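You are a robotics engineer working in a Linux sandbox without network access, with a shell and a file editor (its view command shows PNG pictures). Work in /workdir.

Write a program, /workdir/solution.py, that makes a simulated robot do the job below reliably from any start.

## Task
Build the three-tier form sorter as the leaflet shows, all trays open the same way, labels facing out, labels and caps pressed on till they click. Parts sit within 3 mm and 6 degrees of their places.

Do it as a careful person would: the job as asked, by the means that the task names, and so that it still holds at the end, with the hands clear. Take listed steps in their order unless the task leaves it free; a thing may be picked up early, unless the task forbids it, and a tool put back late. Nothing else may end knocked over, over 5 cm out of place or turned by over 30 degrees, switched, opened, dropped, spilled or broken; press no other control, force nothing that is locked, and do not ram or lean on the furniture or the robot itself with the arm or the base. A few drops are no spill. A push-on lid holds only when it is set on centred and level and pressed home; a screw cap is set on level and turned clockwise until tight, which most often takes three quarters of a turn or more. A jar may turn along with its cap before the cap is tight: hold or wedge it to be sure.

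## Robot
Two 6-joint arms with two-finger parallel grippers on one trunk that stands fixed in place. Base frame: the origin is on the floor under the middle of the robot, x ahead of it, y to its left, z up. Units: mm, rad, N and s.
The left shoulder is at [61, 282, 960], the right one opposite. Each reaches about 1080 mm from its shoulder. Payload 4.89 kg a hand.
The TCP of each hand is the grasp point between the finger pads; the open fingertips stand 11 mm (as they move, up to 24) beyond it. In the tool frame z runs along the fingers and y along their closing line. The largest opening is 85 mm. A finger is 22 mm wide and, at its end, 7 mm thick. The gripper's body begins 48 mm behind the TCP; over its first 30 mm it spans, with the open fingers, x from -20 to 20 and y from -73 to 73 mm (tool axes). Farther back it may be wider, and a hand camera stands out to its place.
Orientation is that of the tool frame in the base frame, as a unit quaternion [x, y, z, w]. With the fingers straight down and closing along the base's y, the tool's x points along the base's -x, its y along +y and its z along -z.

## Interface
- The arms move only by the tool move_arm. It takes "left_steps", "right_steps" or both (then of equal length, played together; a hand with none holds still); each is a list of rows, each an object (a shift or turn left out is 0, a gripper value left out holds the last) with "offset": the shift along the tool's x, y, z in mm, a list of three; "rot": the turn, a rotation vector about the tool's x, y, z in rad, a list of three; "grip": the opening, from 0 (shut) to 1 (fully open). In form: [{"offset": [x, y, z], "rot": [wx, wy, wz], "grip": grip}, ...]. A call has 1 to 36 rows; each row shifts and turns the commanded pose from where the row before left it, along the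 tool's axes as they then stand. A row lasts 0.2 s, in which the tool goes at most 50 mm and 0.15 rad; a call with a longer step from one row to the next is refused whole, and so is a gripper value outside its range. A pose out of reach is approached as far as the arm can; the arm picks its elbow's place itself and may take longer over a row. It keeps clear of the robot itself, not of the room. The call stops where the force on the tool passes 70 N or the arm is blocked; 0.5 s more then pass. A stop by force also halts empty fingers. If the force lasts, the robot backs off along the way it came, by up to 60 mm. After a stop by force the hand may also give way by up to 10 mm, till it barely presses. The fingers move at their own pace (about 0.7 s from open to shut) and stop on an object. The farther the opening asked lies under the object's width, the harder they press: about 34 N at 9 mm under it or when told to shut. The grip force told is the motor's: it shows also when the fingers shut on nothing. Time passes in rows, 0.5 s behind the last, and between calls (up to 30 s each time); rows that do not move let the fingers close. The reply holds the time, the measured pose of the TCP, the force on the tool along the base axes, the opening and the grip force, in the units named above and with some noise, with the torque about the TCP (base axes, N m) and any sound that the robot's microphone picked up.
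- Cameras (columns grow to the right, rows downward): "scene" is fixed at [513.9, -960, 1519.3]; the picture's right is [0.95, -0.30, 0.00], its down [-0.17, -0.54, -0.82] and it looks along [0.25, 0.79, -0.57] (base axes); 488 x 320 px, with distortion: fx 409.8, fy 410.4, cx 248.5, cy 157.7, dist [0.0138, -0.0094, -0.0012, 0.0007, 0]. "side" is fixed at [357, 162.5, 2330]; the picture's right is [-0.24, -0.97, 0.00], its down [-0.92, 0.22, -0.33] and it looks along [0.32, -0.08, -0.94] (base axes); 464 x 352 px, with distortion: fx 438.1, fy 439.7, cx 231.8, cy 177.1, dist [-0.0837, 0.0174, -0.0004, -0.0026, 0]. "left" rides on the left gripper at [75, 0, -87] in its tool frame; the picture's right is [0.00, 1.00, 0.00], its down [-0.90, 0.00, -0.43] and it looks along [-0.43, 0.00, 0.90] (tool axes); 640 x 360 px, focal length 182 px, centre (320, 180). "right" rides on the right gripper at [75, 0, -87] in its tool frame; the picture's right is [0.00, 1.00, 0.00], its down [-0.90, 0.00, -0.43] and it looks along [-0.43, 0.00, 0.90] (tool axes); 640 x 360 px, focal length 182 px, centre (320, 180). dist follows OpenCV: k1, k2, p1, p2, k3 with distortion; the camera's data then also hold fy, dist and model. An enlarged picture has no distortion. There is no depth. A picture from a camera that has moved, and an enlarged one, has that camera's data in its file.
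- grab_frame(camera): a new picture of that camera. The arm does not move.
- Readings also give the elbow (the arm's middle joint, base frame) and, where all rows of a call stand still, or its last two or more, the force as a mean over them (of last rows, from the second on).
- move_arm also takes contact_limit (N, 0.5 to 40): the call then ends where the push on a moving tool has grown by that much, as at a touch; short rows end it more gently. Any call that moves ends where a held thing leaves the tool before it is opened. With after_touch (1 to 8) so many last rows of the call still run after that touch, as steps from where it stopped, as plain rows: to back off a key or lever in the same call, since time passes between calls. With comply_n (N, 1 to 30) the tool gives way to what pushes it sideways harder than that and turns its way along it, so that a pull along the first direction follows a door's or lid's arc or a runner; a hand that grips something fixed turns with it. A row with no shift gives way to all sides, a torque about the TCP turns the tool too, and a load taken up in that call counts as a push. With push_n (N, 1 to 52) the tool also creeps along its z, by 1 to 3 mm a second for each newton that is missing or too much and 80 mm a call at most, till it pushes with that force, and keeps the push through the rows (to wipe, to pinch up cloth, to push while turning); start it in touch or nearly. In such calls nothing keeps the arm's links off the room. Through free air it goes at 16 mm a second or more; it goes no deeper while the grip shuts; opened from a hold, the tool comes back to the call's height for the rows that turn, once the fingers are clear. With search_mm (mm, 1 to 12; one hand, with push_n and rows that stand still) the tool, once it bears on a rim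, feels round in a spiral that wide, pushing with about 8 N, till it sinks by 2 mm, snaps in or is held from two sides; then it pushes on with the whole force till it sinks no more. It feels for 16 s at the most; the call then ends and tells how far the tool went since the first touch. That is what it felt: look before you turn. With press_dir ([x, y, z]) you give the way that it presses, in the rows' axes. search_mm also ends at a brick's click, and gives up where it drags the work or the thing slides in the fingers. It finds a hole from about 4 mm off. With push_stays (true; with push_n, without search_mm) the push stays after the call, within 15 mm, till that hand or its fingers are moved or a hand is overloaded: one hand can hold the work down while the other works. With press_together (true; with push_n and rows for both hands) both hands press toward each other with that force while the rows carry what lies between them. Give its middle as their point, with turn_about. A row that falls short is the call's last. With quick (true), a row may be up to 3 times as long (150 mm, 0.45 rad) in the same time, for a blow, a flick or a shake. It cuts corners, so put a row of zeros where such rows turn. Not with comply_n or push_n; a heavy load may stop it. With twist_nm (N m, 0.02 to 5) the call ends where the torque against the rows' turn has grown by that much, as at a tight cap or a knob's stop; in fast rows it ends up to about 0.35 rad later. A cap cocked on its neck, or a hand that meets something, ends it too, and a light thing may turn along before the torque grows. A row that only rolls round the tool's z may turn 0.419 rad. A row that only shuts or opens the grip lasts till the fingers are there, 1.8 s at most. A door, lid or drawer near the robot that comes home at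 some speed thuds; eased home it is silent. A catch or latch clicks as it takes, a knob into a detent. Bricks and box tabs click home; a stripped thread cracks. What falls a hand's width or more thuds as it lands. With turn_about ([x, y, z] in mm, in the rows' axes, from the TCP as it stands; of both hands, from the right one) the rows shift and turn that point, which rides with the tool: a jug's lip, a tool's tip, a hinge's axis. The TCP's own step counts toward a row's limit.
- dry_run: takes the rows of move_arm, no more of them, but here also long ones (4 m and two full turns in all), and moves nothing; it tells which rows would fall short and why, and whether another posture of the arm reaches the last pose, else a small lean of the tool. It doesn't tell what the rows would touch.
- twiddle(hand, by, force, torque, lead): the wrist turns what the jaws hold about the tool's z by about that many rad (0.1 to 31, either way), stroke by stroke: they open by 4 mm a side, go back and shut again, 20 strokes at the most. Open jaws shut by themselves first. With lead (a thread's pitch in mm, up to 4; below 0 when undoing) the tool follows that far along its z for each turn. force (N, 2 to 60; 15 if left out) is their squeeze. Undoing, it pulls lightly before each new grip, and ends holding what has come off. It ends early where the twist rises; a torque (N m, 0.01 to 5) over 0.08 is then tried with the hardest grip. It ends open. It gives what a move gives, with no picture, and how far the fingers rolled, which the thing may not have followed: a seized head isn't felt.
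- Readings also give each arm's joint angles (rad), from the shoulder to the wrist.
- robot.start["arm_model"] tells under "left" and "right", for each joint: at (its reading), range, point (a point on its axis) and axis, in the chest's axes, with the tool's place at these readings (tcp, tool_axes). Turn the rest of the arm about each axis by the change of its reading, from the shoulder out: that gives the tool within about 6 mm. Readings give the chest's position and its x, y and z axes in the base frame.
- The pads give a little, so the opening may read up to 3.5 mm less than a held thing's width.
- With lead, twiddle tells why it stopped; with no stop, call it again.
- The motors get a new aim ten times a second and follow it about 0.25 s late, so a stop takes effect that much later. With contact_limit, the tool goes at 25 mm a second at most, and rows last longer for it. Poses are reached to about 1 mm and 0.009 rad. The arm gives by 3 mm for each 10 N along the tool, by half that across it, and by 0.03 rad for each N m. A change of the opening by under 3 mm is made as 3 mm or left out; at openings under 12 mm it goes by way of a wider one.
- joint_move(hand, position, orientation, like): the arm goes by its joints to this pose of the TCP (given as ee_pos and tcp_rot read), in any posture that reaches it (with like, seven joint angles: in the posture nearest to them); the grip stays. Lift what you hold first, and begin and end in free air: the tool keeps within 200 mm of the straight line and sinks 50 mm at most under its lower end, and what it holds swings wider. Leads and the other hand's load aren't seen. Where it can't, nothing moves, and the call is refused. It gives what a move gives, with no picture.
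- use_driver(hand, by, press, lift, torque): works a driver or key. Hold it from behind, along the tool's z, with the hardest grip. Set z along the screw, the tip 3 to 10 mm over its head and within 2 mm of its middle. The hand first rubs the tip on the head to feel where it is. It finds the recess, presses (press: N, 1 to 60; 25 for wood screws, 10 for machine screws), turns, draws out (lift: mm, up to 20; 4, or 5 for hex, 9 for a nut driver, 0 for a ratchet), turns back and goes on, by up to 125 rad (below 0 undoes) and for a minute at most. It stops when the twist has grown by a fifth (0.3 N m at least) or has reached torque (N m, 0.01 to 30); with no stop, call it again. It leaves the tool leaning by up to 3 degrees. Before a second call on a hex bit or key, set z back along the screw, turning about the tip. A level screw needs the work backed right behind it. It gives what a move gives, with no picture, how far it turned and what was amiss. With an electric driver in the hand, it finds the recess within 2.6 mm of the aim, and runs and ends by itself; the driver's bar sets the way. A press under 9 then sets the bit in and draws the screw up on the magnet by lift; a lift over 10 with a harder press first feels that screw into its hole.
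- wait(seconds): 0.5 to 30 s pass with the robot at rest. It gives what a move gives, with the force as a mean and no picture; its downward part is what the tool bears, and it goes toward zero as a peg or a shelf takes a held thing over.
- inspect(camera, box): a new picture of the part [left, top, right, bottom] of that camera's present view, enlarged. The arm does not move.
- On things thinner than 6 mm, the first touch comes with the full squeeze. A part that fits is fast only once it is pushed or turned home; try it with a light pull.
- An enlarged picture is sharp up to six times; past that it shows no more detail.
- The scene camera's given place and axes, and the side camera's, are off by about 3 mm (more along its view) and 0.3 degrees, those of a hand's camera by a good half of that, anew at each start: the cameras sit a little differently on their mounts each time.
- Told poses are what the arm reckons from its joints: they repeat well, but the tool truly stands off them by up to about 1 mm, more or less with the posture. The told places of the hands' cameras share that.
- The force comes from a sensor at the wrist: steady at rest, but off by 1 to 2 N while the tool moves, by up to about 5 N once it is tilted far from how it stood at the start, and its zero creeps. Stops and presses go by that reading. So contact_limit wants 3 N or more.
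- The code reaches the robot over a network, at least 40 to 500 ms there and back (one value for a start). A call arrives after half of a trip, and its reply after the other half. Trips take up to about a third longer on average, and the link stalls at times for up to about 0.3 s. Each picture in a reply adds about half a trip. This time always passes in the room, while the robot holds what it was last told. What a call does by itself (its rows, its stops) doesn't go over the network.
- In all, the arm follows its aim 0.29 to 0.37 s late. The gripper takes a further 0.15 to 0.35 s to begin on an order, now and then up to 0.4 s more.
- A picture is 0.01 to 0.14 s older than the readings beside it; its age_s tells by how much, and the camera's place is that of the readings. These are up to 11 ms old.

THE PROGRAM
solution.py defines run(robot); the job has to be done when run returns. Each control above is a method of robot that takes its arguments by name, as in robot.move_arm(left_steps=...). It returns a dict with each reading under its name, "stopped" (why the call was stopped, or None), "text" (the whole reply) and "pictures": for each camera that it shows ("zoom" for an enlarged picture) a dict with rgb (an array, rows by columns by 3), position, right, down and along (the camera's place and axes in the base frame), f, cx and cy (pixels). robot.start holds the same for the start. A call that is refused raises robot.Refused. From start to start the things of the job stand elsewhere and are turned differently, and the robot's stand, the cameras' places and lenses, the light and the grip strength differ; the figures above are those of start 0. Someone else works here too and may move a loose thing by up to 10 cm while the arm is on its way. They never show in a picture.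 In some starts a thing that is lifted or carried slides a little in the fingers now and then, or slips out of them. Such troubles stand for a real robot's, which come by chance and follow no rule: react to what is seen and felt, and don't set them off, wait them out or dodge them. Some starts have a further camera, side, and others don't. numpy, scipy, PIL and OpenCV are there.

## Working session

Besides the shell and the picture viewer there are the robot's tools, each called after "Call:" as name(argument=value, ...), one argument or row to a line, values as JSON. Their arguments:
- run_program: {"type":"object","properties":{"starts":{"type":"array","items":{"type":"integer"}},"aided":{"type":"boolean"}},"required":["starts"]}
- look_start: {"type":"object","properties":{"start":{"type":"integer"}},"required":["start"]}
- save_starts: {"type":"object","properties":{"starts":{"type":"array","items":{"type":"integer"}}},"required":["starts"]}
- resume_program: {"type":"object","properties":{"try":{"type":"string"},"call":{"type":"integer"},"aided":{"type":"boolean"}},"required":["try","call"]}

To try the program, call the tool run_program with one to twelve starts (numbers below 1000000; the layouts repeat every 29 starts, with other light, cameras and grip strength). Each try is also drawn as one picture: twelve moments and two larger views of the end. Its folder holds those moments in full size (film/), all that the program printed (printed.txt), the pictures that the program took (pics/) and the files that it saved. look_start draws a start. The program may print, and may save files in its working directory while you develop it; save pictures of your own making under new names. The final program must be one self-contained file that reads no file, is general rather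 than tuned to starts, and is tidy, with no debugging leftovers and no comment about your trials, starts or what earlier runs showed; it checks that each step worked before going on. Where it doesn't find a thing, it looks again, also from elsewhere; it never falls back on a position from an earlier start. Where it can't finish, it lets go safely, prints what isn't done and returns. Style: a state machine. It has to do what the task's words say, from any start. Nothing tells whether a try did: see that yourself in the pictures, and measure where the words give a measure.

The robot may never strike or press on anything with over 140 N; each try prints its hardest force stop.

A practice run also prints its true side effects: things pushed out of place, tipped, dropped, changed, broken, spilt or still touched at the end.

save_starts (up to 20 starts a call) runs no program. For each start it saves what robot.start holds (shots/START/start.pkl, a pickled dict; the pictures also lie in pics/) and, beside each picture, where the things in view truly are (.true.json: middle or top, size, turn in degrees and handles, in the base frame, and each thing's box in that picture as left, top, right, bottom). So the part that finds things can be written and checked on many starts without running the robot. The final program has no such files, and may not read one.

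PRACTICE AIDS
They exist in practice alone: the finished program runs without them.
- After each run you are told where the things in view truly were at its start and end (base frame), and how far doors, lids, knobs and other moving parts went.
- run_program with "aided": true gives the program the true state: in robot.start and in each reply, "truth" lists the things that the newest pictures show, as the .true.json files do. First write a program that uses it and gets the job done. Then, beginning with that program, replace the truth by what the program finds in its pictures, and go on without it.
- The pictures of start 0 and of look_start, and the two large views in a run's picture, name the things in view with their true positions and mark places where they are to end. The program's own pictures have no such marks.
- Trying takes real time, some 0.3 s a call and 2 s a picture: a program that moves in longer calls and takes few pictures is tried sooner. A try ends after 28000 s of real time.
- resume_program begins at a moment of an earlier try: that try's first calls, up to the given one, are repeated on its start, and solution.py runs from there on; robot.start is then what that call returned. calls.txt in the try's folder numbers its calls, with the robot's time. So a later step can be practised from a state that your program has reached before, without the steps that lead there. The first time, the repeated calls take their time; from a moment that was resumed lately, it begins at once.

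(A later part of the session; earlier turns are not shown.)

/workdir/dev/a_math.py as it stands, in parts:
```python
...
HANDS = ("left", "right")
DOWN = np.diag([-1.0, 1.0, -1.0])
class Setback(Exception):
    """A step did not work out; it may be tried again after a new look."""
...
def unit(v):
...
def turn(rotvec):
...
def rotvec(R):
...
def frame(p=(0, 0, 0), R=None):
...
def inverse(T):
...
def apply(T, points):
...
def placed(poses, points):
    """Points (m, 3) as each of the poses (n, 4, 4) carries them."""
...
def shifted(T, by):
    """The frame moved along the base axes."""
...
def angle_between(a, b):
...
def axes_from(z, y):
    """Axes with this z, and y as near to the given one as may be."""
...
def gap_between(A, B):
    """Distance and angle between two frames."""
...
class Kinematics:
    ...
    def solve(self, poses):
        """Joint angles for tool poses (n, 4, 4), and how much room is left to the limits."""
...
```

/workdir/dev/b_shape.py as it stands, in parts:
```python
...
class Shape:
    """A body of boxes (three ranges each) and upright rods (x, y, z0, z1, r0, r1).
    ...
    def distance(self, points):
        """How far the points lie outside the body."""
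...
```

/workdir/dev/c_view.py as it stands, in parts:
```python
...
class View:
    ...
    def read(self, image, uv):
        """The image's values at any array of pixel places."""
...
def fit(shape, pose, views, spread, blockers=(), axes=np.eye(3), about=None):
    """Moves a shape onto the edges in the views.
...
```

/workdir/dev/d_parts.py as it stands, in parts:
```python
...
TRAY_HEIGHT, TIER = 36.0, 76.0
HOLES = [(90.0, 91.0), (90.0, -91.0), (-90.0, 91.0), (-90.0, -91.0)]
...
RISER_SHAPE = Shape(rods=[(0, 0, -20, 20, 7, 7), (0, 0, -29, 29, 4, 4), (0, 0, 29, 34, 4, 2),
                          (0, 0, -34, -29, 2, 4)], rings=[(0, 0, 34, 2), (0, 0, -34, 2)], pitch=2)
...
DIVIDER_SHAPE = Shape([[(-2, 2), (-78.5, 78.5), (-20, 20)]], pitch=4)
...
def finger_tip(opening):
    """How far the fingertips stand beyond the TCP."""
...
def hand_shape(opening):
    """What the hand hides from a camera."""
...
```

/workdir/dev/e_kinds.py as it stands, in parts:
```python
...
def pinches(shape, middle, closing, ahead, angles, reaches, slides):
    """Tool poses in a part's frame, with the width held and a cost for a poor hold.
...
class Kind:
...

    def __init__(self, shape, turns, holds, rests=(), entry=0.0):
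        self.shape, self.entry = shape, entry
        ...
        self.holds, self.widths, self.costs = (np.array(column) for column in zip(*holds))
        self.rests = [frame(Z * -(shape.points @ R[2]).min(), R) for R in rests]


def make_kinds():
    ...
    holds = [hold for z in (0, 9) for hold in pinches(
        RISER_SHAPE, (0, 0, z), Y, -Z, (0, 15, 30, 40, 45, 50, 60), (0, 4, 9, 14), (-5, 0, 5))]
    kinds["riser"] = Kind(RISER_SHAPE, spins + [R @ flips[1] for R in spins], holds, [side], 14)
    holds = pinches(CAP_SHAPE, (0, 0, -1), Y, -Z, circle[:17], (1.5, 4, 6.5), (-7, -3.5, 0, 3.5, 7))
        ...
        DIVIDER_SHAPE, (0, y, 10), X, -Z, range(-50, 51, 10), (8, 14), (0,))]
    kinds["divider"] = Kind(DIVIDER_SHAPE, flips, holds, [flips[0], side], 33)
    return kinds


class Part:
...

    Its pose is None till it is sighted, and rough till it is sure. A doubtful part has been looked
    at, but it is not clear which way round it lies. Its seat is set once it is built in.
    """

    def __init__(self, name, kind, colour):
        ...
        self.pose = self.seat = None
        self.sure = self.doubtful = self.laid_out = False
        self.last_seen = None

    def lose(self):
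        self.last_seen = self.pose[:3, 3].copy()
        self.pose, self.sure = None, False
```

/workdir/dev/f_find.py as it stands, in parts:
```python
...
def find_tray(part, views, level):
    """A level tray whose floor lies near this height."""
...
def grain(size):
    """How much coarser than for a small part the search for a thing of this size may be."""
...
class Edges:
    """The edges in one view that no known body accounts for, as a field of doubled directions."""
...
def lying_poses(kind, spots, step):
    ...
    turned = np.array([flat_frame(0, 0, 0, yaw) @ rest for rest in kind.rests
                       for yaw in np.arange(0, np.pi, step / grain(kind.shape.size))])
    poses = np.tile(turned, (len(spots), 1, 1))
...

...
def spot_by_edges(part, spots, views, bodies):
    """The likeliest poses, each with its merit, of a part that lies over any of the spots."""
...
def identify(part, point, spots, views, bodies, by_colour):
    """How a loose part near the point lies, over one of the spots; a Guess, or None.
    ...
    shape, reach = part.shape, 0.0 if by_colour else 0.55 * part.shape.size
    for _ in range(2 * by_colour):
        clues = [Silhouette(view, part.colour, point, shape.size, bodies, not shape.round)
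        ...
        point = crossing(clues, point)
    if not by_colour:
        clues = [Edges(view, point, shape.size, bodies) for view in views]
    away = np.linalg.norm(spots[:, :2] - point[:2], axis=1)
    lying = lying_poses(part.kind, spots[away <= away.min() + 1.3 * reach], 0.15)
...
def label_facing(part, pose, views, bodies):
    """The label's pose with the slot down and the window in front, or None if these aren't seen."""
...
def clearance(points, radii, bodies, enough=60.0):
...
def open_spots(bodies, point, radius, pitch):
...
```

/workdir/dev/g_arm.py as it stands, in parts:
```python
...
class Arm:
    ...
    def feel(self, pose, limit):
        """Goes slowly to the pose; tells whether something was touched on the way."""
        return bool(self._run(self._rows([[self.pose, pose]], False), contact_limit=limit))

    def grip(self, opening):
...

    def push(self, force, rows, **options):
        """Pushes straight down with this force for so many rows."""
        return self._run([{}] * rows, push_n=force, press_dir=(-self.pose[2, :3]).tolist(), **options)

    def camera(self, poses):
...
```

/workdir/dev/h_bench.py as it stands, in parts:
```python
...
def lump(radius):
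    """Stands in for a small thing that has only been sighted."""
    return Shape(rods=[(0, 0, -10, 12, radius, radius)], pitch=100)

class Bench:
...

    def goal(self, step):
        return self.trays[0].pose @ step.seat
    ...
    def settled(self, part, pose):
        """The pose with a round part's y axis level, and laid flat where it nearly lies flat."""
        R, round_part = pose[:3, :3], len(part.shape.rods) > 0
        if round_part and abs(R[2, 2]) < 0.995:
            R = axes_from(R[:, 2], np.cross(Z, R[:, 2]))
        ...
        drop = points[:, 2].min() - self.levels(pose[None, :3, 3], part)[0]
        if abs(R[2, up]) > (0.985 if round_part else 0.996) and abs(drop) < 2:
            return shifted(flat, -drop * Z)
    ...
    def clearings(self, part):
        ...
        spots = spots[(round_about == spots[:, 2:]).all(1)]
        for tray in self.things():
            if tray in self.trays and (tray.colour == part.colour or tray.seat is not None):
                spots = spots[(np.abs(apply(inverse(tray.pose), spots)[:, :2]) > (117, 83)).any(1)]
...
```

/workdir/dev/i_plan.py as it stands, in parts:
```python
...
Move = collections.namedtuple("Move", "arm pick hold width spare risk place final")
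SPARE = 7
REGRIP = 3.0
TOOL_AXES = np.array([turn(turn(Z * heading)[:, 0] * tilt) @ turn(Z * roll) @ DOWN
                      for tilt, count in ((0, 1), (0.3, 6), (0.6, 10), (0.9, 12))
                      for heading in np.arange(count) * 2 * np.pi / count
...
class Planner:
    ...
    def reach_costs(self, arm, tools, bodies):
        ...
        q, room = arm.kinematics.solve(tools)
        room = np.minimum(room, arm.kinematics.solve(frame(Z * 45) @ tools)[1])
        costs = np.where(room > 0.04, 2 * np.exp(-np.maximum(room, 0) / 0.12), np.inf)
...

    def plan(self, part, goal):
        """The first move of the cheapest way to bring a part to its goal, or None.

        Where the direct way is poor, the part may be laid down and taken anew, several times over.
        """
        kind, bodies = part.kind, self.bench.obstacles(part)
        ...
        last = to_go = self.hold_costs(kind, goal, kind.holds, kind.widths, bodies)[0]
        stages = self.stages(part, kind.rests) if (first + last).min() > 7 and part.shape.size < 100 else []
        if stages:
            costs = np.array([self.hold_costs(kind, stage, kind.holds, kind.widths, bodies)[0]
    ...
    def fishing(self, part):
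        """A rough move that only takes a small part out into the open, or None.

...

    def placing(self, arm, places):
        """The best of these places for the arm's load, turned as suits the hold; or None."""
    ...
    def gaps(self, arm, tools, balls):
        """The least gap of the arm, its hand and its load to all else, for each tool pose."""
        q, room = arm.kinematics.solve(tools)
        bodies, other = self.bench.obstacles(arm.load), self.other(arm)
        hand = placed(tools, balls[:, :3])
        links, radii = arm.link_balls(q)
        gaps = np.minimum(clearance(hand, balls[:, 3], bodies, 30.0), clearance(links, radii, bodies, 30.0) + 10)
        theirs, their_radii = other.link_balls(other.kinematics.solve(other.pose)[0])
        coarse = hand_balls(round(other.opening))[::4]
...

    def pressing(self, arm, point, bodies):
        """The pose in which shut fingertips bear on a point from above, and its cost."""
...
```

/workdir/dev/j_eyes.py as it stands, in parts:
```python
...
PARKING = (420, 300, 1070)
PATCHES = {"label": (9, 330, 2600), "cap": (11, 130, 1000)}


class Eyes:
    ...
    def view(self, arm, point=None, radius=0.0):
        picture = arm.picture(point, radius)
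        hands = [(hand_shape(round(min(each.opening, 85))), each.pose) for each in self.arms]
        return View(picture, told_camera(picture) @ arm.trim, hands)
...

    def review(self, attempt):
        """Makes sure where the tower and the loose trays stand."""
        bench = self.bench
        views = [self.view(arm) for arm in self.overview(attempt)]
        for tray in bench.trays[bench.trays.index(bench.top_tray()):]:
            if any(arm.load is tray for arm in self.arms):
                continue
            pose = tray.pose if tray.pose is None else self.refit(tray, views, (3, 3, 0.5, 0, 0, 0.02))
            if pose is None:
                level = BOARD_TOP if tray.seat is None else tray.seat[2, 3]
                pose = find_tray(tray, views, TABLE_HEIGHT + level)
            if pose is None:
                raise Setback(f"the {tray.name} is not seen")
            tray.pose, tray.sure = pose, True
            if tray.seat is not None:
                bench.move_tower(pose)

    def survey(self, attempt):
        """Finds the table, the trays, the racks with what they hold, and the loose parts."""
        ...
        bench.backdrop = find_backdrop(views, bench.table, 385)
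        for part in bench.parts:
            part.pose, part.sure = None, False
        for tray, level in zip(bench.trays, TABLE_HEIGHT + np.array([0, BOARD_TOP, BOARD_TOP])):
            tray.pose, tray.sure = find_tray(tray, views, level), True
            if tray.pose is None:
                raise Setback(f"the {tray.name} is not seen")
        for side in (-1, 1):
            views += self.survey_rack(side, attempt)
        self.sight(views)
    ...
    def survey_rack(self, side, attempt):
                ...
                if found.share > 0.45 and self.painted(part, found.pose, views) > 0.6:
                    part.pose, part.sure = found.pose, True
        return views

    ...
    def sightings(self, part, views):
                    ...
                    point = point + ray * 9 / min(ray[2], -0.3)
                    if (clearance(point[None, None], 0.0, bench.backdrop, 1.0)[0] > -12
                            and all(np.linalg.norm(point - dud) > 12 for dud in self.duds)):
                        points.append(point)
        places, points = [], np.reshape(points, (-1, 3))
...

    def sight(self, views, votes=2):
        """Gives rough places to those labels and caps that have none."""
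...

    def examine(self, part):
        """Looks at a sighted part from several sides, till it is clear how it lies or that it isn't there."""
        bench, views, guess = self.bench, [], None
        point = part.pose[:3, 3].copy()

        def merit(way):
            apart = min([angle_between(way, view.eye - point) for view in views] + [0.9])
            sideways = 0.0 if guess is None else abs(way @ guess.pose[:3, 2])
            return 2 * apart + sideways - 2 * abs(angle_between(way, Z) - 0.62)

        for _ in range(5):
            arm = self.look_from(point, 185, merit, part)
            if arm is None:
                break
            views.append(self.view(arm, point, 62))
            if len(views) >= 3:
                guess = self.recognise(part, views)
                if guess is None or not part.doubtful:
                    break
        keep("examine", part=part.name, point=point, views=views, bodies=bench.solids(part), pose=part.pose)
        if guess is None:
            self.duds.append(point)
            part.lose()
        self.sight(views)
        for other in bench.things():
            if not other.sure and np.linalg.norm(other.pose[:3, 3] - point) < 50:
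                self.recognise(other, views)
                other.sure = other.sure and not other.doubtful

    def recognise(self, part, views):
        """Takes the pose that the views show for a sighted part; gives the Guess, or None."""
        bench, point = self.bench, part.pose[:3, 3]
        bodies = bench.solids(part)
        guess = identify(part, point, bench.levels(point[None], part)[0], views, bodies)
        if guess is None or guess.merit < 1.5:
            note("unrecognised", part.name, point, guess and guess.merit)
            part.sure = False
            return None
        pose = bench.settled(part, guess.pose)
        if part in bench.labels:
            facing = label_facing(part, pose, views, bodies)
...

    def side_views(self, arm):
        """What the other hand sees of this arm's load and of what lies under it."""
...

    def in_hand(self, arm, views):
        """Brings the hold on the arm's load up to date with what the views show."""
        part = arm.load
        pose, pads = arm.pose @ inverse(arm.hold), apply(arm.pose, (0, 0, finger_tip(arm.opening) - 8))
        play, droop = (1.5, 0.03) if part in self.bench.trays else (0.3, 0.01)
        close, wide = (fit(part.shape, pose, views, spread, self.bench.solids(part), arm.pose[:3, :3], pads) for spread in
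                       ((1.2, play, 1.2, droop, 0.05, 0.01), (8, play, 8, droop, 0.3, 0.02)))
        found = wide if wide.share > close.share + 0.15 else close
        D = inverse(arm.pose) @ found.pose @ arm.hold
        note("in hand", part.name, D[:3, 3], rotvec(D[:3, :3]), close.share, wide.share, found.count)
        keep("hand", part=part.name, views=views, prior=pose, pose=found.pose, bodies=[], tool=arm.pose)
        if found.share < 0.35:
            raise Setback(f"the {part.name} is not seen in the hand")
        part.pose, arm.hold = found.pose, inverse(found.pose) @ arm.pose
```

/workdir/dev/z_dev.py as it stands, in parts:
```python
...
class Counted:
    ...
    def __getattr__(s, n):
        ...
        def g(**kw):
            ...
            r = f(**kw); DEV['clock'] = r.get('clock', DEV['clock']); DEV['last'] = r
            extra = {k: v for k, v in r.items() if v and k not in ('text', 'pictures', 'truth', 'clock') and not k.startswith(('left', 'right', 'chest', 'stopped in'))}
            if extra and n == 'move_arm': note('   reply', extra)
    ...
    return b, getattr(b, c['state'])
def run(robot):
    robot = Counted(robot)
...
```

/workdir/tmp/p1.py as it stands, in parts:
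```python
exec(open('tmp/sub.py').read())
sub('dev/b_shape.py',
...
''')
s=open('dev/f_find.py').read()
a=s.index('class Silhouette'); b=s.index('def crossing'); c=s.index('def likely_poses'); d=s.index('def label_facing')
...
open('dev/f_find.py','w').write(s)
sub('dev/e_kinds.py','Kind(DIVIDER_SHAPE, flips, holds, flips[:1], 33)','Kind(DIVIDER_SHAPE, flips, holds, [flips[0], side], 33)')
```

```bash
cd /workdir && cat > tmp/p2.py <<'E'
exec(open('tmp/sub.py').read())
sub('dev/e_kinds.py',
'''        RISER_SHAPE, (0, 0, z), Y, -Z, (0, 15, 30, 40, 45, 50, 60), (0, 4, 9, 14), (-5, 0, 5))]
''','''        RISER_SHAPE, (0, 0, z), Y, -Z, (0, 15, 30, 40, 45, 50, 60, 75, 90), (0, 4, 9, 14), (-5, -3.5, 0, 3.5, 5))]
    holds += pinches(RISER_SHAPE, (0, 0, 0), Z, X, (0,), (2.5, 4.5), (-6, 0, 6))
''',
'''    kinds["divider"] =''','''    for y in (30, 55):
        holds += pinches(DIVIDER_SHAPE, (0, y, 0), Z, X, range(-45, 46, 15), (0.6, 4, 9), (0,))
    kinds["divider"] =''',
'''way round it lies. Its seat is set once it is built in.
''','''way round it lies. A stray one has left the place where it was
    packed. Its homes are the poses in which a hole or a slot would hold it, and its seat is set
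    once it is built in.
''',
'''        self.sure = self.doubtful = self.laid_out = False
        self.last_seen = None

    def lose(self):
        self.last_seen = self.pose[:3, 3].copy()
        self.pose, self.sure = None, False
''','''        self.sure = self.doubtful = self.stray = self.laid_out = self.clicked = False
        self.last_seen, self.homes = None, {}

    def lose(self):
        self.pose, self.sure = None, False

    def offsets(self, goal):
        """How each of its points stands off its place at the goal, were it turned the nearest way."""
        poses = goal @ self.kind.turns
        nearest = poses[np.einsum("nij,ij->n", poses[:, :3, :3], self.pose[:3, :3]).argmax()]
        points = self.shape.points * (Z if self.shape.round else 1)
        return apply(self.pose, points) - apply(nearest, points)
''')
sub('dev/g_arm.py',
'''    def push(self, force, rows, **options):
        """Pushes straight down with this force for so many rows."""
        return self._run([{}] * rows, push_n=force, press_dir=(-self.pose[2, :3]).tolist(), **options)
''','''    def rise(self, by):
        """Goes straight up, as far as the arm reaches."""
        poses = np.array([shifted(self.pose, Z * height) for height in np.linspace(by, 1, 8)])
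        self.go(poses[np.argmax(self.kinematics.solve(poses)[1] > 0.02)])

    def push(self, force, rows, slide=(0, 0, 0), **options):
        """Pushes straight down with this force for so many rows, sliding so far meanwhile."""
        row = {"offset": (np.array(slide) @ self.pose[:3, :3] / rows).tolist()}
        return self._run([row] * rows, push_n=force, press_dir=(-self.pose[2, :3]).tolist(), **options)
''')
sub('dev/h_bench.py',
'''    """Stands in for a small thing that has only been sighted."""
    return Shape(rods=[(0, 0, -10, 12, radius, radius)], pitch=100)''','''    """Stands in for a thing that has only been sighted."""
    return Shape(rods=[(0, 0, -10, max(12, radius / 2.6), radius, radius)], pitch=100)''',
'''    def goal(self, step):''','''    def by_colour(self, part, points):
        """Whether the part would stand out by its colour at each of these points."""
        if part not in self.labels:
            return np.full(len(points), part.colour != "pale")
        tray = self.trays[self.labels.index(part)]
        return (np.abs(apply(inverse(tray.pose), points) - 18 * Z) > (130, 96, 34)).any(1)

    def goal(self, step):''',
'''        R, round_part = pose[:3, :3], len(part.shape.rods) > 0
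        if round_part and abs''','''        R = pose[:3, :3]
        if part.shape.round and abs''',
'''        if abs(R[2, up]) > (0.985 if round_part else 0.996) and abs(drop) < 2:''',
'''        if part.shape.size * math.acos(min(abs(R[2, up]), 1)) < 2.8 and abs(drop) < 2:''',
'''        for tray in self.things():
            if tray in self.trays and (tray.colour == part.colour or tray.seat is not None):''','''        for tray in self.things(part):
            if tray in self.trays and (tray.colour == part.colour or tray.seat is not None):''')
sub('dev/i_plan.py',
'''SPARE = 7
''','''SPARE = 7
HEADROOM = 58.0
SLIDE = 18.0
''','frame(Z * 45) @ tools','frame(Z * HEADROOM) @ tools',
'''    def plan(self, part, goal):
        """The first move of the cheapest way to bring a part to its goal, or None.

        Where the direct way is poor, the part may be laid down and taken anew, several times over.
''','''    def plan(self, part, goal, fall=0.0):
        """The first move of the cheapest way to bring a part to its goal, or None.

        Where the direct way is poor, the part may be laid down and taken anew, several times over.
        It may then be let go so far above the surface as the fall says.
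''','''        stages = self.stages(part, kind.rests) if (first + last).min() > 7 and part.shape.size < 100 else []
''','''        rests = [shifted(rest, fall * Z) for rest in kind.rests]
        stages = self.stages(part, rests) if (first + last).min() > 7 and part.shape.size < 100 else []
''',
'''only takes a small part out into the open''','''only takes a part out into the open''',
'''    def placing(self, arm, places):''','''    def meeting(self, giver, goal):
        """How the other hand may take the giver's load over in the air: the giver's pose and a Move."""
        part, taker = giver.load, self.other(giver)
        kind, bodies = part.kind, self.bench.obstacles(part)
        last = self.hold_costs(kind, goal, kind.holds, kind.widths, bodies)[0][self.arms.index(taker)]
        theirs, mine = hand_balls(round(giver.opening) + 10), hand_balls(30)
        best = (np.inf,)
        for h, flip in itertools.product(np.flatnonzero(np.isfinite(last)), kind.turns):
            hold = flip @ kind.holds[h]
            apart = np.linalg.norm(apply(hold, mine[:, :3])[:, None] - apply(giver.hold, theirs[:, :3]), axis=2)
            spread = angle_between(hold[:3, 2], giver.hold[:3, 2])
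            if (apart - mine[:, 3:] - theirs[:, 3]).min() < 10 or spread < 1.1:
                continue
            R = axes_from(-Z, giver.kinematics.side * Y) @ axes_from(
                hold[:3, 2] + giver.hold[:3, 2], hold[:3, 2] - giver.hold[:3, 2]).T
            for back in (60, 140):
                pose = frame(self.bench.trays[0].pose[:3, 3] + (-back, 0, 270), R)
                cost = last[h] + kind.costs[h] + sum(self.reach_costs(arm, (pose @ grasp)[None], bodies)[0]
                                                     for arm, grasp in ((giver, giver.hold), (taker, hold)))
                if cost < best[0]:
                    best = cost, pose @ giver.hold, Move(taker, pose @ hold, hold, kind.widths[h], 26, cost, goal, True)
        if not np.isfinite(best[0]):
            raise Setback(f"no way is found to hand the {part.name} over")
        return best[1:]

    def dragging(self, part):
        """How shut fingertips may bear on a cornered part and draw it out: arm, pose and way; or None."""
        bodies, middle = self.bench.obstacles(part), apply(part.pose, part.shape.middle)
        ways = np.array([turn(Z * angle)[:, 0] for angle in np.arange(16) * np.pi / 8])
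        walls = [body for body in bodies if body[1] is not self.bench.table]
        room = sum(clearance((middle + step * ways + height * Z)[:, None], 0.0, walls, 12 + height)
                   for step in (8, 16, 30) for height in (0, 20, 100))
        way = ways[room.argmax()]
        for lead in (0, 4, 8):
            column = middle + np.arange(40, -1, -0.5)[:, None] * Z
            top = column[np.argmax(part.shape.distance(apply(inverse(part.pose), column)) < 0)]
            found = self.pressing(top + lead * way, bodies)
            if found is not None:
                return (*found, way)
        return None

    def placing(self, arm, places):''',
'''        theirs, their_radii = other.link_balls''','''        load = hand[:, balls[:, 3] == 0]
        if load.size:
            gaps = np.minimum(gaps, np.maximum(clearance(load - SLIDE * Z, 0.0, bodies, 30.0), 0) + 5)
        theirs, their_radii = other.link_balls''',
'''its hand and its load to all else, for each tool pose."""''','''its hand and its load to all else, for each tool pose.

        A load wants more room below it, since it may slide down in the fingers.
        """''')
s=open('dev/i_plan.py').read()
s=s[:s.index('    def pressing')]+'''    def pressing(self, point, bodies):
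        """The arm and the pose with which shut fingertips best bear on a point from above, or None."""
        R = np.array([turn(Z * heading) @ turn(X * tilt) @ DOWN for heading in np.arange(24) * np.pi / 12
                      for tilt in (0, -0.2, 0.2, -0.35, 0.35, -0.5, 0.5, -0.65, 0.65, -0.8, 0.8)])
        tips = np.column_stack([np.zeros(len(R)), -6 * np.sign(R[:, 2, 1].round(3)), np.full(len(R), finger_tip(0))])
        tools, balls = np.tile(np.eye(4), (len(R), 1, 1)), hand_balls(0)
        tools[:, :3, :3], tools[:, :3, 3] = R, point - np.einsum("nij,nj->ni", R, tips)
        gaps = clearance(placed(tools, balls[:, :3]), balls[:, 3], bodies, 12.0)
        cramp = np.where(gaps > 1.5, 2 - gaps / 6, np.inf) + 3 * (1 - R[:, 2, 2] ** 2)
        costs = np.array([cramp + self.reach_costs(arm, tools, bodies) + np.linalg.norm(arm.pose[:3, 3] - point) / 800
                          + 0.1 * np.abs(arm.kinematics.solve(tools)[0] - arm.kinematics.solve(arm.pose)[0]).max(1)
                          for arm in self.arms])
        a, k = np.unravel_index(costs.argmin(), costs.shape)
        return (self.arms[a], tools[k]) if np.isfinite(costs[a, k]) else None
'''
open('dev/i_plan.py','w').write(s)

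s=open('dev/j_eyes.py').read()
def between(a,b,new):
    global s
    i=s.index(a); j=s.index(b) if b else len(s); s=s[:i]+new+s[j:]
s=s.replace('''PATCHES = {"label": (9, 330, 2600), "cap": (11, 130, 1000)}
''','''PATCHES = {"label": (9, 330, 2600), "cap": (11, 130, 1000), "tray": (20, 6000, 200000)}
SEARCH_SPOTS = [(0, 0, 0), (-190, 0, 0), (190, 0, 0)] + [
    (x, side * y, 0) for x in (-105, 105) for y in (170, 360, 520) for side in (-1, 1)]
''').replace('hand_shape(round(min(each.opening, 85)))','hand_shape(round(min(each.opening + 0.8, 85)))')
s=s.replace('''                    part.pose, part.sure = found.pose, True
        return views''','''                    part.pose, part.sure, part.homes["rack"] = found.pose, True, found.pose
        return views''')
s=s.replace('''        for part in bench.parts:
            part.pose, part.sure = None, False
''','''        for part in bench.parts:
            part.lose()
''')
between('    def review','    def survey(','''    def review(self, attempt):
        """Makes sure where the tower and the trays on the racks stand."""
        bench = self.bench
        views = [self.view(arm) for arm in self.overview(attempt)]
        for tray in bench.trays[bench.trays.index(bench.top_tray()):]:
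            if tray.pose is None or (tray.stray and tray.seat is None):
                continue
            pose = self.refit(tray, views, (3, 3, 0.5, 0, 0, 0.02), 0.55)
            if pose is None:
                pose = find_tray(tray, views, tray.pose[2, 3])
            if tray.seat is None:
                tray.pose, tray.sure = pose, pose is not None
            elif pose is not None:
                bench.move_tower(pose)

''')
s=s.replace('''                    if (clearance(point[None, None], 0.0, bench.backdrop, 1.0)[0] > -12
                            and all(np.linalg.norm(point - dud) > 12 for dud in self.duds)):
                        points.append(point)''','''                    if self.worth_a_look(part, point):
                        points.append(point)''')
between('    def sight(self','    def examine','''    def worth_a_look(self, part, point):
        """Whether a point is open from above, and neither a like part's place nor tried before."""
        bench = self.bench
        taken = [other.pose[:3, 3] for other in bench.things(part) if other.name == part.name]
        return (clearance(point[None, None], 0.0, bench.backdrop, 1.0)[0] > -12
                and all(np.linalg.norm(point - other) > 14 for other in self.duds + taken)
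                and (part in bench.trays or bench.levels(point[None], part)[0] < point[2] + 35))

    def sight(self, views):
        """Gives rough places to those labels and caps that have none."""
        bench = self.bench
        for parts in [[label] for label in bench.labels] + [bench.caps]:
            missing = [part for part in parts if part.pose is None]
            for count, point in self.sightings(missing[0], views) if missing else ():
                note("sighting", parts[0].name, count, point)
                if missing and count >= 2 and self.worth_a_look(missing[0], point):
                    missing.pop(0).pose = frame(point)

    def leads(self, part, spot, views, least):
        """Points round a spot at which the views may show the part, the likeliest first."""
        bench, points = self.bench, []
        if part.colour != "pale":
            points += [point for _, point in self.sightings(part, views)]
        spots = open_spots(bench.solids(), spot, 135, round(3 * grain(part.shape.size)))
        spots = spots[~bench.by_colour(part, spots) & (clearance(spots[:, None], 0.0, bench.backdrop) > 20)]
        if len(spots) and len(views) > 1:
            found = spot_by_edges(part, spots, views, bench.solids())
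            note("by edges", *[x for merit, pose in found[:3] for x in (merit, pose[:3, 3])])
            points += [pose[:3, 3] for merit, pose in found[:3] if merit > least]
        return points

    def search(self, part, attempt):
        """Looks for a part, first where it was last seen and then ever farther from there."""
        bench, tower = self.bench, self.bench.trays[0].pose
        start = apply(bench.table, (250, -250, 0)) if part.last_seen is None else part.last_seen
        spots = [start] + sorted(apply(tower, SEARCH_SPOTS), key=lambda spot: np.linalg.norm(spot - start))
        self.duds = []
        for spot in np.array(spots):
            spot[2] = max(bench.levels(spot[None])[0], TABLE_HEIGHT) + 8
            outward = unit((spot - tower[:3, 3] - X) * (1, 1, 0))
            views = []
            for side in (-1, 1):
                wanted = unit(Z + 0.45 * turn(Z * side * (1.0 + 0.4 * (attempt % 3))) @ outward)
                arm = self.look_from(spot, 280, lambda way: 6 * way @ wanted)
                if arm is not None:
                    views.append(self.view(arm, spot, 110 + part.shape.size))
            keep("search", part=part.name, views=views, bodies=bench.solids(), pose=None, spot=spot)
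            if self.at_home(part, views):
                return
            for point in self.leads(part, spot, views, 1.7 - 0.3 * attempt):
                if self.worth_a_look(part, point):
                    part.pose = frame(point)
                    self.examine(part)
                    if part.sure:
                        return

    def at_home(self, part, views):
        """Whether the views show the part in a hole or a slot that takes it; its pose is then set."""
        for home in part.homes.values():
            spread = (6, 6, 2, 0, 0, 0) if part.shape.round else (3, 14, 2, 0, 0.02, 0.02)
            found = fit(part.shape, home, views, spread, self.bench.solids(part), home[:3, :3])
            note("at home", part.name, found.pose[:3, 3] - home[:3, 3], found.share, found.count)
            if found.share > 0.56 and found.count > 120 and self.painted(part, found.pose, views) > 0.6:
                part.pose, part.sure, part.doubtful = found.pose, True, False
                return True
        return False

''')
between('    def examine','    def side_views','''    def examine(self, part):
        """Looks at a sighted part from several sides, till it is clear how it lies or that it isn't there."""
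        bench, views, guess = self.bench, [], None
        point, size = part.pose[:3, 3].copy(), max(part.shape.size, 32)

        def merit(way):
            apart = min([angle_between(way, view.eye - point) for view in views] + [0.9])
            sideways = 0.0 if guess is None else abs(way @ guess.pose[:3, 2])
            return 2 * apart + sideways - 2 * abs(angle_between(way, Z) - 0.62)

        for _ in range(5):
            arm = self.look_from(point, 145 + 1.25 * size, merit, part)
            if arm is None:
                break
            views.append(self.view(arm, point, size + 30))
            if len(views) >= 3:
                if self.at_home(part, views):
                    return
                guess = self.recognise(part, views)
                if guess is None or not part.doubtful:
                    break
        keep("examine", part=part.name, point=point, views=views, bodies=bench.solids(part), pose=part.pose)
        if guess is None:
            self.duds.append(point)
            part.lose()
        self.sight(views)
        for other in bench.things(part):
            if not other.sure and np.linalg.norm(other.pose[:3, 3] - point) < 50:
                self.recognise(other, views)
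                other.sure = other.sure and not other.doubtful

    def recognise(self, part, views):
        """Takes the pose that the views show for a sighted part; gives the Guess, or None."""
        bench, point, size = self.bench, part.pose[:3, 3], part.shape.size
        bodies = bench.solids(part)
        spots = open_spots(bodies, point, size + 25, round(3 * grain(size)))
        guess = identify(part, point, spots, views, bodies, bench.by_colour(part, point[None])[0])
        if guess is None or guess.merit < 1.5:
            note("unrecognised", part.name, point, guess and guess.merit)
            part.sure = False
            return None
        pose, part.doubtful = bench.settled(part, guess.pose), guess.margin < 0.12
        if part in bench.labels:
            facing = label_facing(part, pose, views, bodies)
            pose, part.doubtful = (pose, True) if facing is None else (facing, False)
        elif part in bench.caps:
            part.doubtful |= np.abs(pose[2, :3]).max() < 0.9999 and not part.laid_out
        part.pose, part.sure = pose, True
        note("recognised", part.name, part.pose, guess.merit, guess.margin, guess.flat, part.doubtful)
        return guess

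    def refit(self, part, views, spread, least=0.35):
        """Fits a part where it is thought to be; gives the pose, or None if it isn't there."""
        found = fit(part.shape, part.pose, views, spread, self.bench.solids(part))
        painted = self.painted(part, found.pose, views)
        note("refit", part.name, found.pose[:3, 3] - part.pose[:3, 3], rotvec(found.pose[:3, :3] @ part.pose[:3, :3].T), found.share, found.count, painted)
        keep("refit", part=part.name, views=views, prior=part.pose, pose=found.pose, bodies=self.bench.solids(part))
        return found.pose if found.share > least and found.count > 12 and painted > 0.4 else None

    def close_view(self, arm, part, margin=15):
        """What a hand sees of a part that it holds or stands over."""
        return self.view(arm, None if part.shape.size > 50 else part.pose[:3, 3], part.shape.size + margin)

    def line_up(self, arm, support, from_aside):
        """Looks at the arm's load near its seat, and gives the pose of the tray that takes it."""
        part, spread = arm.load, (4, 4, 1, 0.004, 0.004, 0.02)
        whole = self.view(arm)
        if part in self.bench.trays:
            corners = sorted(apply(support.pose, [(x, y, TRAY_HEIGHT) for x, y in HOLES]),
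                             key=lambda corner: -np.linalg.norm(corner - part.pose[:3, 3]))
            views, close = [whole] + [self.view(arm, corner, 60) for corner in corners[:2]], [whole]
        else:
            close = [self.view(arm, part.pose[:3, 3] - Z * (0.4 * part.kind.entry + 5), part.shape.size + 16)]
            views = [whole, *close]
        found = self.refit(support, views, spread, 0.45)
        if found is None:
            raise Setback(f"the {support.name} is not where it was")
        aside = self.side_views(arm) if from_aside else []
        seen = self.refit(support, aside, spread, 0.45) if aside else None
        for view in aside if seen is not None else ():
            view.move(found @ inverse(seen) @ view.camera)
            close.append(view)
        self.in_hand(arm, close)
        return found

''')
between('    def in_hand',None,'''    def in_hand(self, arm, views):
        """Brings the hold on the arm's load up to date; it may have turned or slid down in the fingers."""
        part, bodies = arm.load, self.bench.solids(arm.load)
        pose, pads = arm.pose @ inverse(arm.hold), apply(arm.pose, (0, 0, finger_tip(arm.opening) - 8))
        down = (arm.pose - raised(arm.pose, 1.0))[:3, 3]
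        play, droop = (1.0, 0.03) if part in self.bench.trays else (0.3, 0.01)

        def fitted(slide, shift, angle):
            return fit(part.shape, shifted(pose, slide * down), views, (shift, play, shift, droop, angle, 0.01),
                       bodies, arm.pose[:3, :3], pads)

        close = fitted(0, 1.2, 0.01 if part in self.bench.labels else 0.04)
        slides = np.arange(0, min(part.shape.size, 36), 6)
        wide = [fitted(slide, 4.5, 0.2) for slide in slides]
        gains = [found.share - close.share - 0.14 - 0.002 * slide for found, slide in zip(wide, slides)]
        found = wide[np.argmax(gains)] if max(gains) > 0 else close
        D = inverse(arm.pose) @ found.pose @ arm.hold
        note("in hand", part.name, D[:3, 3], rotvec(D[:3, :3]), close.share, max(w.share for w in wide), found.count, np.array([w.share * 100 for w in wide]).round())
        keep("hand", part=part.name, views=views, prior=pose, pose=found.pose, bodies=[], tool=arm.pose, opening=arm.opening)
        if found.share < 0.36:
            raise Setback(f"the {part.name} is not seen in the hand")
        part.pose, arm.hold = found.pose, inverse(found.pose) @ arm.pose
''')
open('dev/j_eyes.py','w').write(s)
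sub('dev/f_find.py','''    if not by_colour:
        clues = [Edges(view, point, shape.size, bodies) for view in views]
''','''    if not len(spots):
        return None
    if not by_colour:
        clues = [Edges(view, point, shape.size, bodies) for view in views]
''','for _ in range(2 * by_colour):','for _ in range(2 if by_colour else 0):',
'for yaw in np.arange(0, np.pi, step / grain(kind.shape.size))])','for yaw in np.arange(0, kind.period, step / math.sqrt(grain(kind.shape.size)))])')
sub('dev/e_kinds.py','''        self.rests = [''','''        turned = shape.distance(shape.points @ rests[0].T * (-1, -1, 1) @ rests[0])
        self.period = np.pi if turned.max() < 0.5 else 2 * np.pi
        self.rests = [''','rests=(), entry=0.0','rests, entry')
E
python3 tmp/p2.py && cat > dev/k_work.py <<'E'


# ------------------------------------------------------- the state machine

HOVER = 45.0
MOST_SETBACKS, MOST_MOVES, MOST_LOOKS, MOST_SEARCHES = 12, 14, 30, 3
NUDGES = [(0, 0, 0), (0, 0, 0), (1.3, 0, 0), (-1.3, 0, 0), (0, 1.5, 0), (0, -1.5, 0)]
CLICK_FORCES, SEATING_FORCES = (18, 30, 42, 52, 52), (15,)


class Builder:
    """Works through the leaflet. Each state is a method that returns the next state."""

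    def __init__(self, robot):
        self.robot = robot
        self.bench = Bench()
        self.arms = [Arm(robot, hand) for hand in HANDS]
        self.planner = Planner(self.bench, self.arms)
        self.eyes = Eyes(self.bench, self.arms, self.planner)
        self.todo = list(self.bench.steps)
        self.count = collections.Counter()
        self.part = self.move = self.origin = self.place = None
        self.felt_home = False

    def run(self, state):
        while state is not None:
            checkpoint(self, state)
            try:
                state = state()
            except (Setback, self.robot.Refused) as setback:
                print(f"Setback: {setback}")
                note("SETBACK", setback)
                self.count["setbacks"] += 1
                state = self.recover if self.count["setbacks"] <= MOST_SETBACKS else self.give_up

    def survey(self):
        self.eyes.survey(self.count["setbacks"])
        self.bench.trays[0].seat = np.eye(4)
        self.count.clear()
        return self.choose

    def choose(self):
        """Picks the part for the next step, a stray one first, and what is to be done with it."""
        if not self.todo:
            return self.finish
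        if self.count["moves"] > MOST_MOVES or self.count["looks"] > MOST_LOOKS:
            return self.give_up
        bench, step = self.bench, self.todo[0]
        goal = bench.goal(step)
        loose = sorted((part for part in step.choices if part.seat is None), key=lambda part: not part.stray)
        known = [part for part in loose if part.pose is not None]
        for part in loose:
            part.homes["seat"] = goal
            if part.pose is None and (not known or (part.stray and not self.count["searches"])):
                self.part = part
                return self.search if self.count["searches"] < MOST_SEARCHES else self.give_up
        aside = goal[:3, 3] + 4 * (goal[1, 3] - bench.trays[0].pose[1, 3]) * Y
        for self.part in sorted(known, key=lambda part: (not part.stray, np.linalg.norm(part.pose[:3, 3] - aside))):
            state = self.next_for(self.part, goal)
            if state is not None:
                return state
        for part in known:
            part.sure = False
        raise Setback(f"no way is found to take the {step.name}")

    def next_for(self, part, goal):
        """The state that brings this part nearer to its goal, or None."""
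        planner = self.planner
        if not part.sure:
            return self.examine
        if not part.doubtful and self.in_seat(part, goal):
            self.felt_home = False
            return self.press
        move = None if part.doubtful else planner.plan(part, goal) or planner.plan(part, goal, 4.0)
        if move is None or move.risk > 4:
            for other in self.bench.things():
                if not other.sure and gap_between(other.pose, part.pose)[0] < 50 + other.shape.size:
                    self.part = other
                    return self.examine
            if move is None or not part.laid_out:
                rough = planner.fishing(part)
                if move is None or (rough is not None and rough.risk < move.risk - 2.5):
                    move = rough
        if move is None or (move.risk > 7.5 and self.count["moves"] > 2):
            if self.count["drags"] < 4 and planner.dragging(part) is not None:
                return self.drag
        if move is None:
            return None
        note("move", self.todo[0].name, move.arm.hand, move.risk, move.width, move.final, move.pick, move.place)
        self.move, self.count["tries"] = move, 0
        self.count["moves"] += 1
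        return self.fetch

    def in_seat(self, part, goal):
        """Whether the part is in its seat, or on its way down into it."""
        offsets = part.offsets(goal)
        return (np.abs(offsets[:, :2]).max() < 4.5
                and -4.5 < offsets[:, 2].min() and offsets[:, 2].max() < max(part.kind.entry - 2, 7))

    def search(self):
        self.eyes.search(self.part, self.count["searches"])
        if not self.part.sure:
            self.part.stray = self.part in self.bench.trays
            self.count["searches"] += 1
        return self.choose

    def examine(self):
        self.count["looks"] += 1
        self.eyes.examine(self.part)
        return self.choose

    def drag(self):
        """Draws a part that no hold can reach a little way out of its corner."""
        part = self.part
        arm, tool, way = self.planner.dragging(part)
        self.count["drags"] += 1
        note("drag", arm.hand, tool, way)
        if self.touch(arm, tool, 7):
            arm.push(5, 10, 24 * way)
        part.sure = False
        arm.rise(HOVER)
        return self.choose

    def fetch(self):
        """Looks at the part once more from right over it, grips it and lifts it."""
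        part, move, arm = self.part, self.move, self.move.arm
        rough = move.place is None
        spare = self.planner.spare(move.pick, move.width, self.bench.obstacles(part), 24)
        opening = min(move.width + max(spare, move.spare), 85)
        part.last_seen = part.pose[:3, 3]
        self.eyes.park(self.planner.other(arm))
        self.eyes.bring(arm, raised(move.pick, HOVER), opening)
        views = [self.eyes.close_view(arm, part)]
        spin = 0.0 if part.shape.round and abs(part.pose[2, 2]) > 0.99 else min(3 / part.shape.size, 0.1)
        found = self.eyes.refit(part, views, (3, 3, 0.4, 0.005, 0.005, spin), 0.45)
        if found is None and not (part.doubtful and self.eyes.painted(part, part.pose, views) > 0.7):
            part.sure = False
            raise Setback(f"the {part.name} is not where it was")
        found = part.pose if found is None else found
        pick, part.pose, self.origin = found @ inverse(part.pose) @ move.pick, found, found
        arm.go(raised(pick, 22))
        met = arm.feel(pick, 8) and gap_between(arm.pose, pick)[0] > 1.5
        miss = inverse(pick) @ arm.pose
        if not met:
            arm.grip(0)
        note("gripped", met, miss[:3, 3], rotvec(miss[:3, :3]), arm.opening, arm.force)
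        if met or arm.opening < 1.5 or abs(arm.opening + 0.5 - move.width) > (7 if rough else 2.4):
            self.planner.misses.append(move.pick)
            part.sure = False
            arm.grip(opening)
            arm.go(raised(pick, HOVER))
            raise Setback(f"the {part.name} was not gripped as meant")
        arm.load, arm.hold = part, move.hold @ frame(miss[:3, 3] * (1, 0, 1), turn(Y * rotvec(miss[:3, :3])))
        part.stray, part.clicked = True, False
        arm.rise(HOVER)
        if rough:
            return self.hand_over if part is self.bench.divider else self.lay_out
        return self.carry

    def hand_over(self):
        """Passes the part to the other hand, which takes it as its seat needs."""
        part, giver = self.part, self.move.arm
        pose, move = self.planner.meeting(giver, self.bench.goal(self.todo[0]))
        taker = move.arm
        self.eyes.bring(giver, pose)
        self.eyes.bring(taker, move.pick @ frame(-90 * Z), move.width + move.spare)
        self.eyes.in_hand(giver, [self.eyes.close_view(giver, part)])
        pick = part.pose @ move.hold
        taker.go(pick @ frame(-30 * Z))
        met = taker.feel(pick, 6)
        if not met:
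            taker.grip(0)
        note("taken", met, taker.opening, taker.force, giver.force)
        if met or abs(taker.opening - move.width) > 2:
            taker.grip(move.width + move.spare)
            taker.go(pick @ frame(-90 * Z))
            raise Setback(f"the {part.name} was not taken over")
        giver.load, taker.load, taker.hold, self.move = None, part, move.hold, move
        giver.grip(giver.opening + 12)
        giver.go(giver.pose @ frame(-90 * Z))
        return self.carry

    def carry(self):
        """Brings the part high over its place and looks how it sits in the fingers."""
        part, move, arm = self.part, self.move, self.move.arm
        self.eyes.park(self.planner.other(arm))
        self.place = self.planner.placing(arm, [self.bench.goal(self.todo[0]) if move.final else move.place])
        if self.place is None:
            return self.lay_out
        self.eyes.bring(arm, shifted(self.place, Z * min(part.kind.entry + 40, HEADROOM)) @ arm.hold)
        self.eyes.in_hand(arm, [self.eyes.close_view(arm, part, 22)])
        if self.planner.gaps(arm, (self.place @ arm.hold)[None], hand_balls(round(arm.opening)))[0] < -2.5:
            return self.lay_out
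        return self.line_up if move.final else self.set_down

    def line_up(self):
        """Finds the seat with the camera that sees the part. A tray hides it, so it is held aside."""
        part, arm, support = self.part, self.move.arm, self.todo[0].support
        tray = part in self.bench.trays
        aside = unit((part.pose - arm.pose)[:3, 3] @ part.pose[:3, 1] * part.pose[:3, 1]) * 70 + 24 * Z
        over = shifted(self.place, Z * (part.kind.entry + 12) + aside * tray)
        arm.go(over @ arm.hold)
        found = self.eyes.line_up(arm, support, self.count["tries"] == 1)
        self.place = found @ inverse(support.pose) @ self.place
        self.bench.move_tower(found)
        for height in (36, 14) if tray else ():
            arm.go(shifted(self.place, Z * (part.kind.entry + height)) @ arm.hold)
        return self.insert

    def insert(self):
        """Lowers the part into its seat and lets go. Where it bears on the rim, it is lifted again."""
        part, arm, entry = self.part, self.move.arm, self.part.kind.entry
        nudge = self.place[:3, :3] @ NUDGES[self.count["tries"] % len(NUDGES)]
        tool = shifted(self.place, nudge) @ arm.hold

        def height():
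            return arm.pose[2, 3] - tool[2, 3]

        arm.clicked = False
        touched = arm.feel(shifted(tool, Z * (entry + 3)), 6)
        note("over", arm.pose[:3, 3] - tool[:3, 3], rotvec(arm.pose[:3, :3] @ tool[:3, :3].T), arm.force)
        touched = touched or arm.feel(shifted(tool, -8 * Z), 5)
        note("down", touched, arm.pose[:3, 3] - tool[:3, 3], rotvec(arm.pose[:3, :3] @ tool[:3, :3].T), arm.force)
        if touched and part.shape.round and 3.5 < height() < entry + 2:
            arm.push(10, 3, search_mm=3)
            note("searched", arm.pose[:3, 3] - tool[:3, 3], arm.force)
        if not arm.clicked and not (touched and height() < entry - 2.5):
            arm.rise(entry + 25 - height())
            raise Setback(f"the {part.name} does not go in")
        part.clicked, self.felt_home = arm.clicked, abs(height()) < 2.5
        self.let_go(arm)
        part.pose = self.place
        return self.check

    def lay_out(self):
        """Takes the load to where it can be let go: into the open, or a large part back where it came from."""
        part, arm = self.part, self.move.arm
        self.place = None
        if part.shape.size > 50:
            self.place = self.planner.placing(arm, [part.homes.get("rack", self.origin)])
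        if self.place is None:
            self.place = self.planner.laying(arm)
        if self.place is None:
            raise Setback(f"no room is found for the {part.name}")
        self.move = self.move._replace(place=None, final=False)
        self.eyes.bring(arm, shifted(self.place, Z * HOVER) @ arm.hold)
        return self.set_down

    def set_down(self):
        """Lowers the part till it bears, and lets go."""
        part, arm = self.part, self.move.arm
        tool, rough = self.place @ arm.hold, self.move.place is None
        touched = not rough and arm.feel(shifted(tool, 4 * Z), 6)
        touched = touched or arm.feel(shifted(tool, -12 * Z), 4)
        note("laid", touched, arm.pose[:3, 3] - tool[:3, 3], rotvec(arm.pose[:3, :3] @ tool[:3, :3].T), arm.force)
        exact = not rough and gap_between(arm.pose, tool)[0] < 3
        self.let_go(arm)
        part.laid_out, part.last_seen = True, part.pose[:3, 3]
        if exact:
            part.pose = self.place
        part.sure = exact and not part.shape.round
        return self.choose

    def let_go(self, arm):
        part, arm.load = arm.load, None
        arm.grip(arm.opening + self.planner.spare(arm.pose, arm.opening, self.bench.obstacles(part), 16))
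        arm.go(raised(arm.pose, HOVER))

    def check(self):
        """Looks whether the part sits in its seat."""
        part, goal = self.part, self.bench.goal(self.todo[0])
        arm = min(self.arms, key=lambda each: gap_between(each.pose, goal)[0])
        found = self.eyes.refit(part, [self.eyes.close_view(arm, part)], (1.5, 1.5, 2.5, 0.03, 0.03, 0.02))
        part.pose = part.pose if found is None else found
        if not part.clicked and (found is None or not self.in_seat(part, goal)):
            part.sure = False
            raise Setback(f"the {part.name} is not seen in its seat")
        if part in self.bench.labels + self.bench.caps:
            return self.tick if part.clicked else self.press
        return self.tick if self.felt_home and part.offsets(goal)[:, 2].max() < 4.5 else self.press

    def touch(self, arm, tool, deeper):
        """Lowers the shut fingertips to a pose and a little deeper; tells whether they met something."""
        self.eyes.park(self.planner.other(arm))
        self.eyes.bring(arm, shifted(tool, 30 * Z), 0)
        arm.grip(0)
        arm.clicked = False
        return arm.feel(shifted(tool, -deeper * Z), 4)

    def press(self):
        """Presses the part home with the shut fingertips: a label or a cap ever harder, till it clicks."""
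        part, goal = self.part, self.bench.goal(self.todo[0])
        clicks = part in self.bench.labels + self.bench.caps
        self.count["moves"] += 1
        if self.count["moves"] > MOST_MOVES + 3:
            return self.give_up
        corners = [(x, y, 0) for x, y in HOLES] if part in self.bench.trays else [(0, 0, 0)]
        corner = max(corners, key=lambda each: apply(part.pose, each)[2])
        top = apply(goal, corner) + Z * part.shape.most[2]
        found = self.planner.pressing(top, self.bench.obstacles(part))
        if found is None:
            raise Setback(f"no way is found to press the {part.name}")
        arm, tool = found
        touched = self.touch(arm, tool, 5)
        note("touch", arm.hand, touched, arm.pose[:3, 3] - tool[:3, 3], arm.force)
        for force in CLICK_FORCES if clicks else SEATING_FORCES:
            if touched and not arm.clicked and not part.clicked:
                stopped = arm.push(force, 5)
                note("pushed", force, arm.pose[:3, 3] - tool[:3, 3], arm.force, arm.clicked, stopped)
        self.felt_home = touched and arm.pose[2, 3] - tool[2, 3] < 2.5
        arm.go(shifted(tool, HOVER * Z))
        part.clicked |= arm.clicked
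        if not clicks:
            part.pose = goal
            return self.check
        if not part.clicked:
            part.sure = False
            raise Setback(f"the {part.name} does not click")
        return self.tick

    def tick(self):
        step = self.todo.pop(0)
        self.part.pose, self.part.seat = self.bench.goal(step), step.seat
        self.count.clear()
        self.eyes.duds = []
        print(f"Done: {step.name}")
        return self.choose

    def recover(self):
        """Takes stock after a setback and goes on from how things stand."""
        if self.bench.trays[0].seat is None:
            return self.survey
        for arm in self.arms:
            if arm.load is not None:
                arm.grip(0)
                if arm.opening < 1.5:
                    part, arm.load = arm.load, None
                    print(f"The {part.name} has slipped out of the {arm.hand} hand")
                    part.last_seen, part.laid_out, self.count["searches"] = part.pose[:3, 3], False, 0
                    part.lose()
                    arm.rise(80)
            if np.linalg.norm(arm.force) > 12:
                arm.rise(30)
        self.count["tries"] += 1
        if self.move is None or self.move.arm.load is None:
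            self.eyes.review(self.count["setbacks"] - 1)
            return self.choose
        if self.count["tries"] == 2:
            self.eyes.review(self.count["setbacks"] - 1)
        if self.move.place is None:
            return self.hand_over if self.part is self.bench.divider and self.count["tries"] < 3 else self.lay_out
        return self.carry if self.count["tries"] < len(NUDGES) else self.lay_out

    def finish(self):
        for arm in self.arms:
            self.eyes.park(arm)
        print("The sorter is built.")

    def give_up(self):
        """Puts down what is held, takes the hands away and tells what is left to do."""
        holding = self.move is not None and self.move.arm.load is not None
        actions = [lambda: self.lay_out()()] if holding else []
        for action in actions + [functools.partial(self.eyes.park, arm) for arm in self.arms]:
            try:
                action()
            except (Setback, self.robot.Refused) as setback:
                print(f"Setback: {setback}")
        print("Not done:", ", ".join(step.name for step in self.todo) or "the hands are not clear")
E
python3 - <<'E'
exec(open('/workdir/tmp/sub.py').read())
sub('/workdir/dev/j_eyes.py','''            if tray.pose is None:
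                raise Setback(f"the {tray.name} is not seen")
''','''            if tray.pose is None:
                raise Setback(f"the {tray.name} is not seen")
            tray.homes["rack"] = tray.pose
''')
sub('/workdir/dev/g_arm.py','''        return bool(self._run(self._rows([[self.pose, pose]], False), contact_limit=limit))
''','''        stopped = self._run(self._rows([[self.pose, pose]], False), contact_limit=limit)
        if stopped and "left the tool" in stopped:
            raise Setback(f"the {self.hand} arm fell short: {stopped}")
        return bool(stopped)
''')
sub('/workdir/dev/z_dev.py',"'stopped in'))}","'stopped in', 'stops so'))}\n            if 'changed by as much' in str(extra.get('stopped')): del extra['stopped']",
'''def run(robot):''','''def inject(b, chances, seed=0):
    """Test hook: the program's own hand lets go in mid-carry."""
    rng = np.random.default_rng(seed + int(abs(b.arms[0].pose[0, 3]) * 10)); travel = Arm.travel; left = dict(chances)
    def t(s, legs, opening=None):
        k = s.load.name.split()[-1] if s.load is not None else None
        rows = s._rows(legs, True)
        if k in left and len(rows) > 7 and left[k][1] > 0 and rng.random() < left[k][0]:
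            left[k] = (left[k][0], left[k][1] - 1); n = rng.integers(0, len(rows)); rows[n]['grip'] = min((s.opening + (30 if k == 'tray' else 14)) / 85, 1)
            s._run(rows[:n + 3]); s.robot.wait(seconds=1); note('INJECTED', s.load.name, s.load.pose[:3, 3])
            if k == 'tray': part, s.load = s.load, None; s.rise(50); s.load, s.hold = part, inverse(part.pose) @ s.pose
            raise Setback('injected drop')
        return travel(s, legs, opening)
    Arm.travel = t
def run(robot):''')
E
cd /workdir; ./mk.sh
```

```text
2503 solution.py
```

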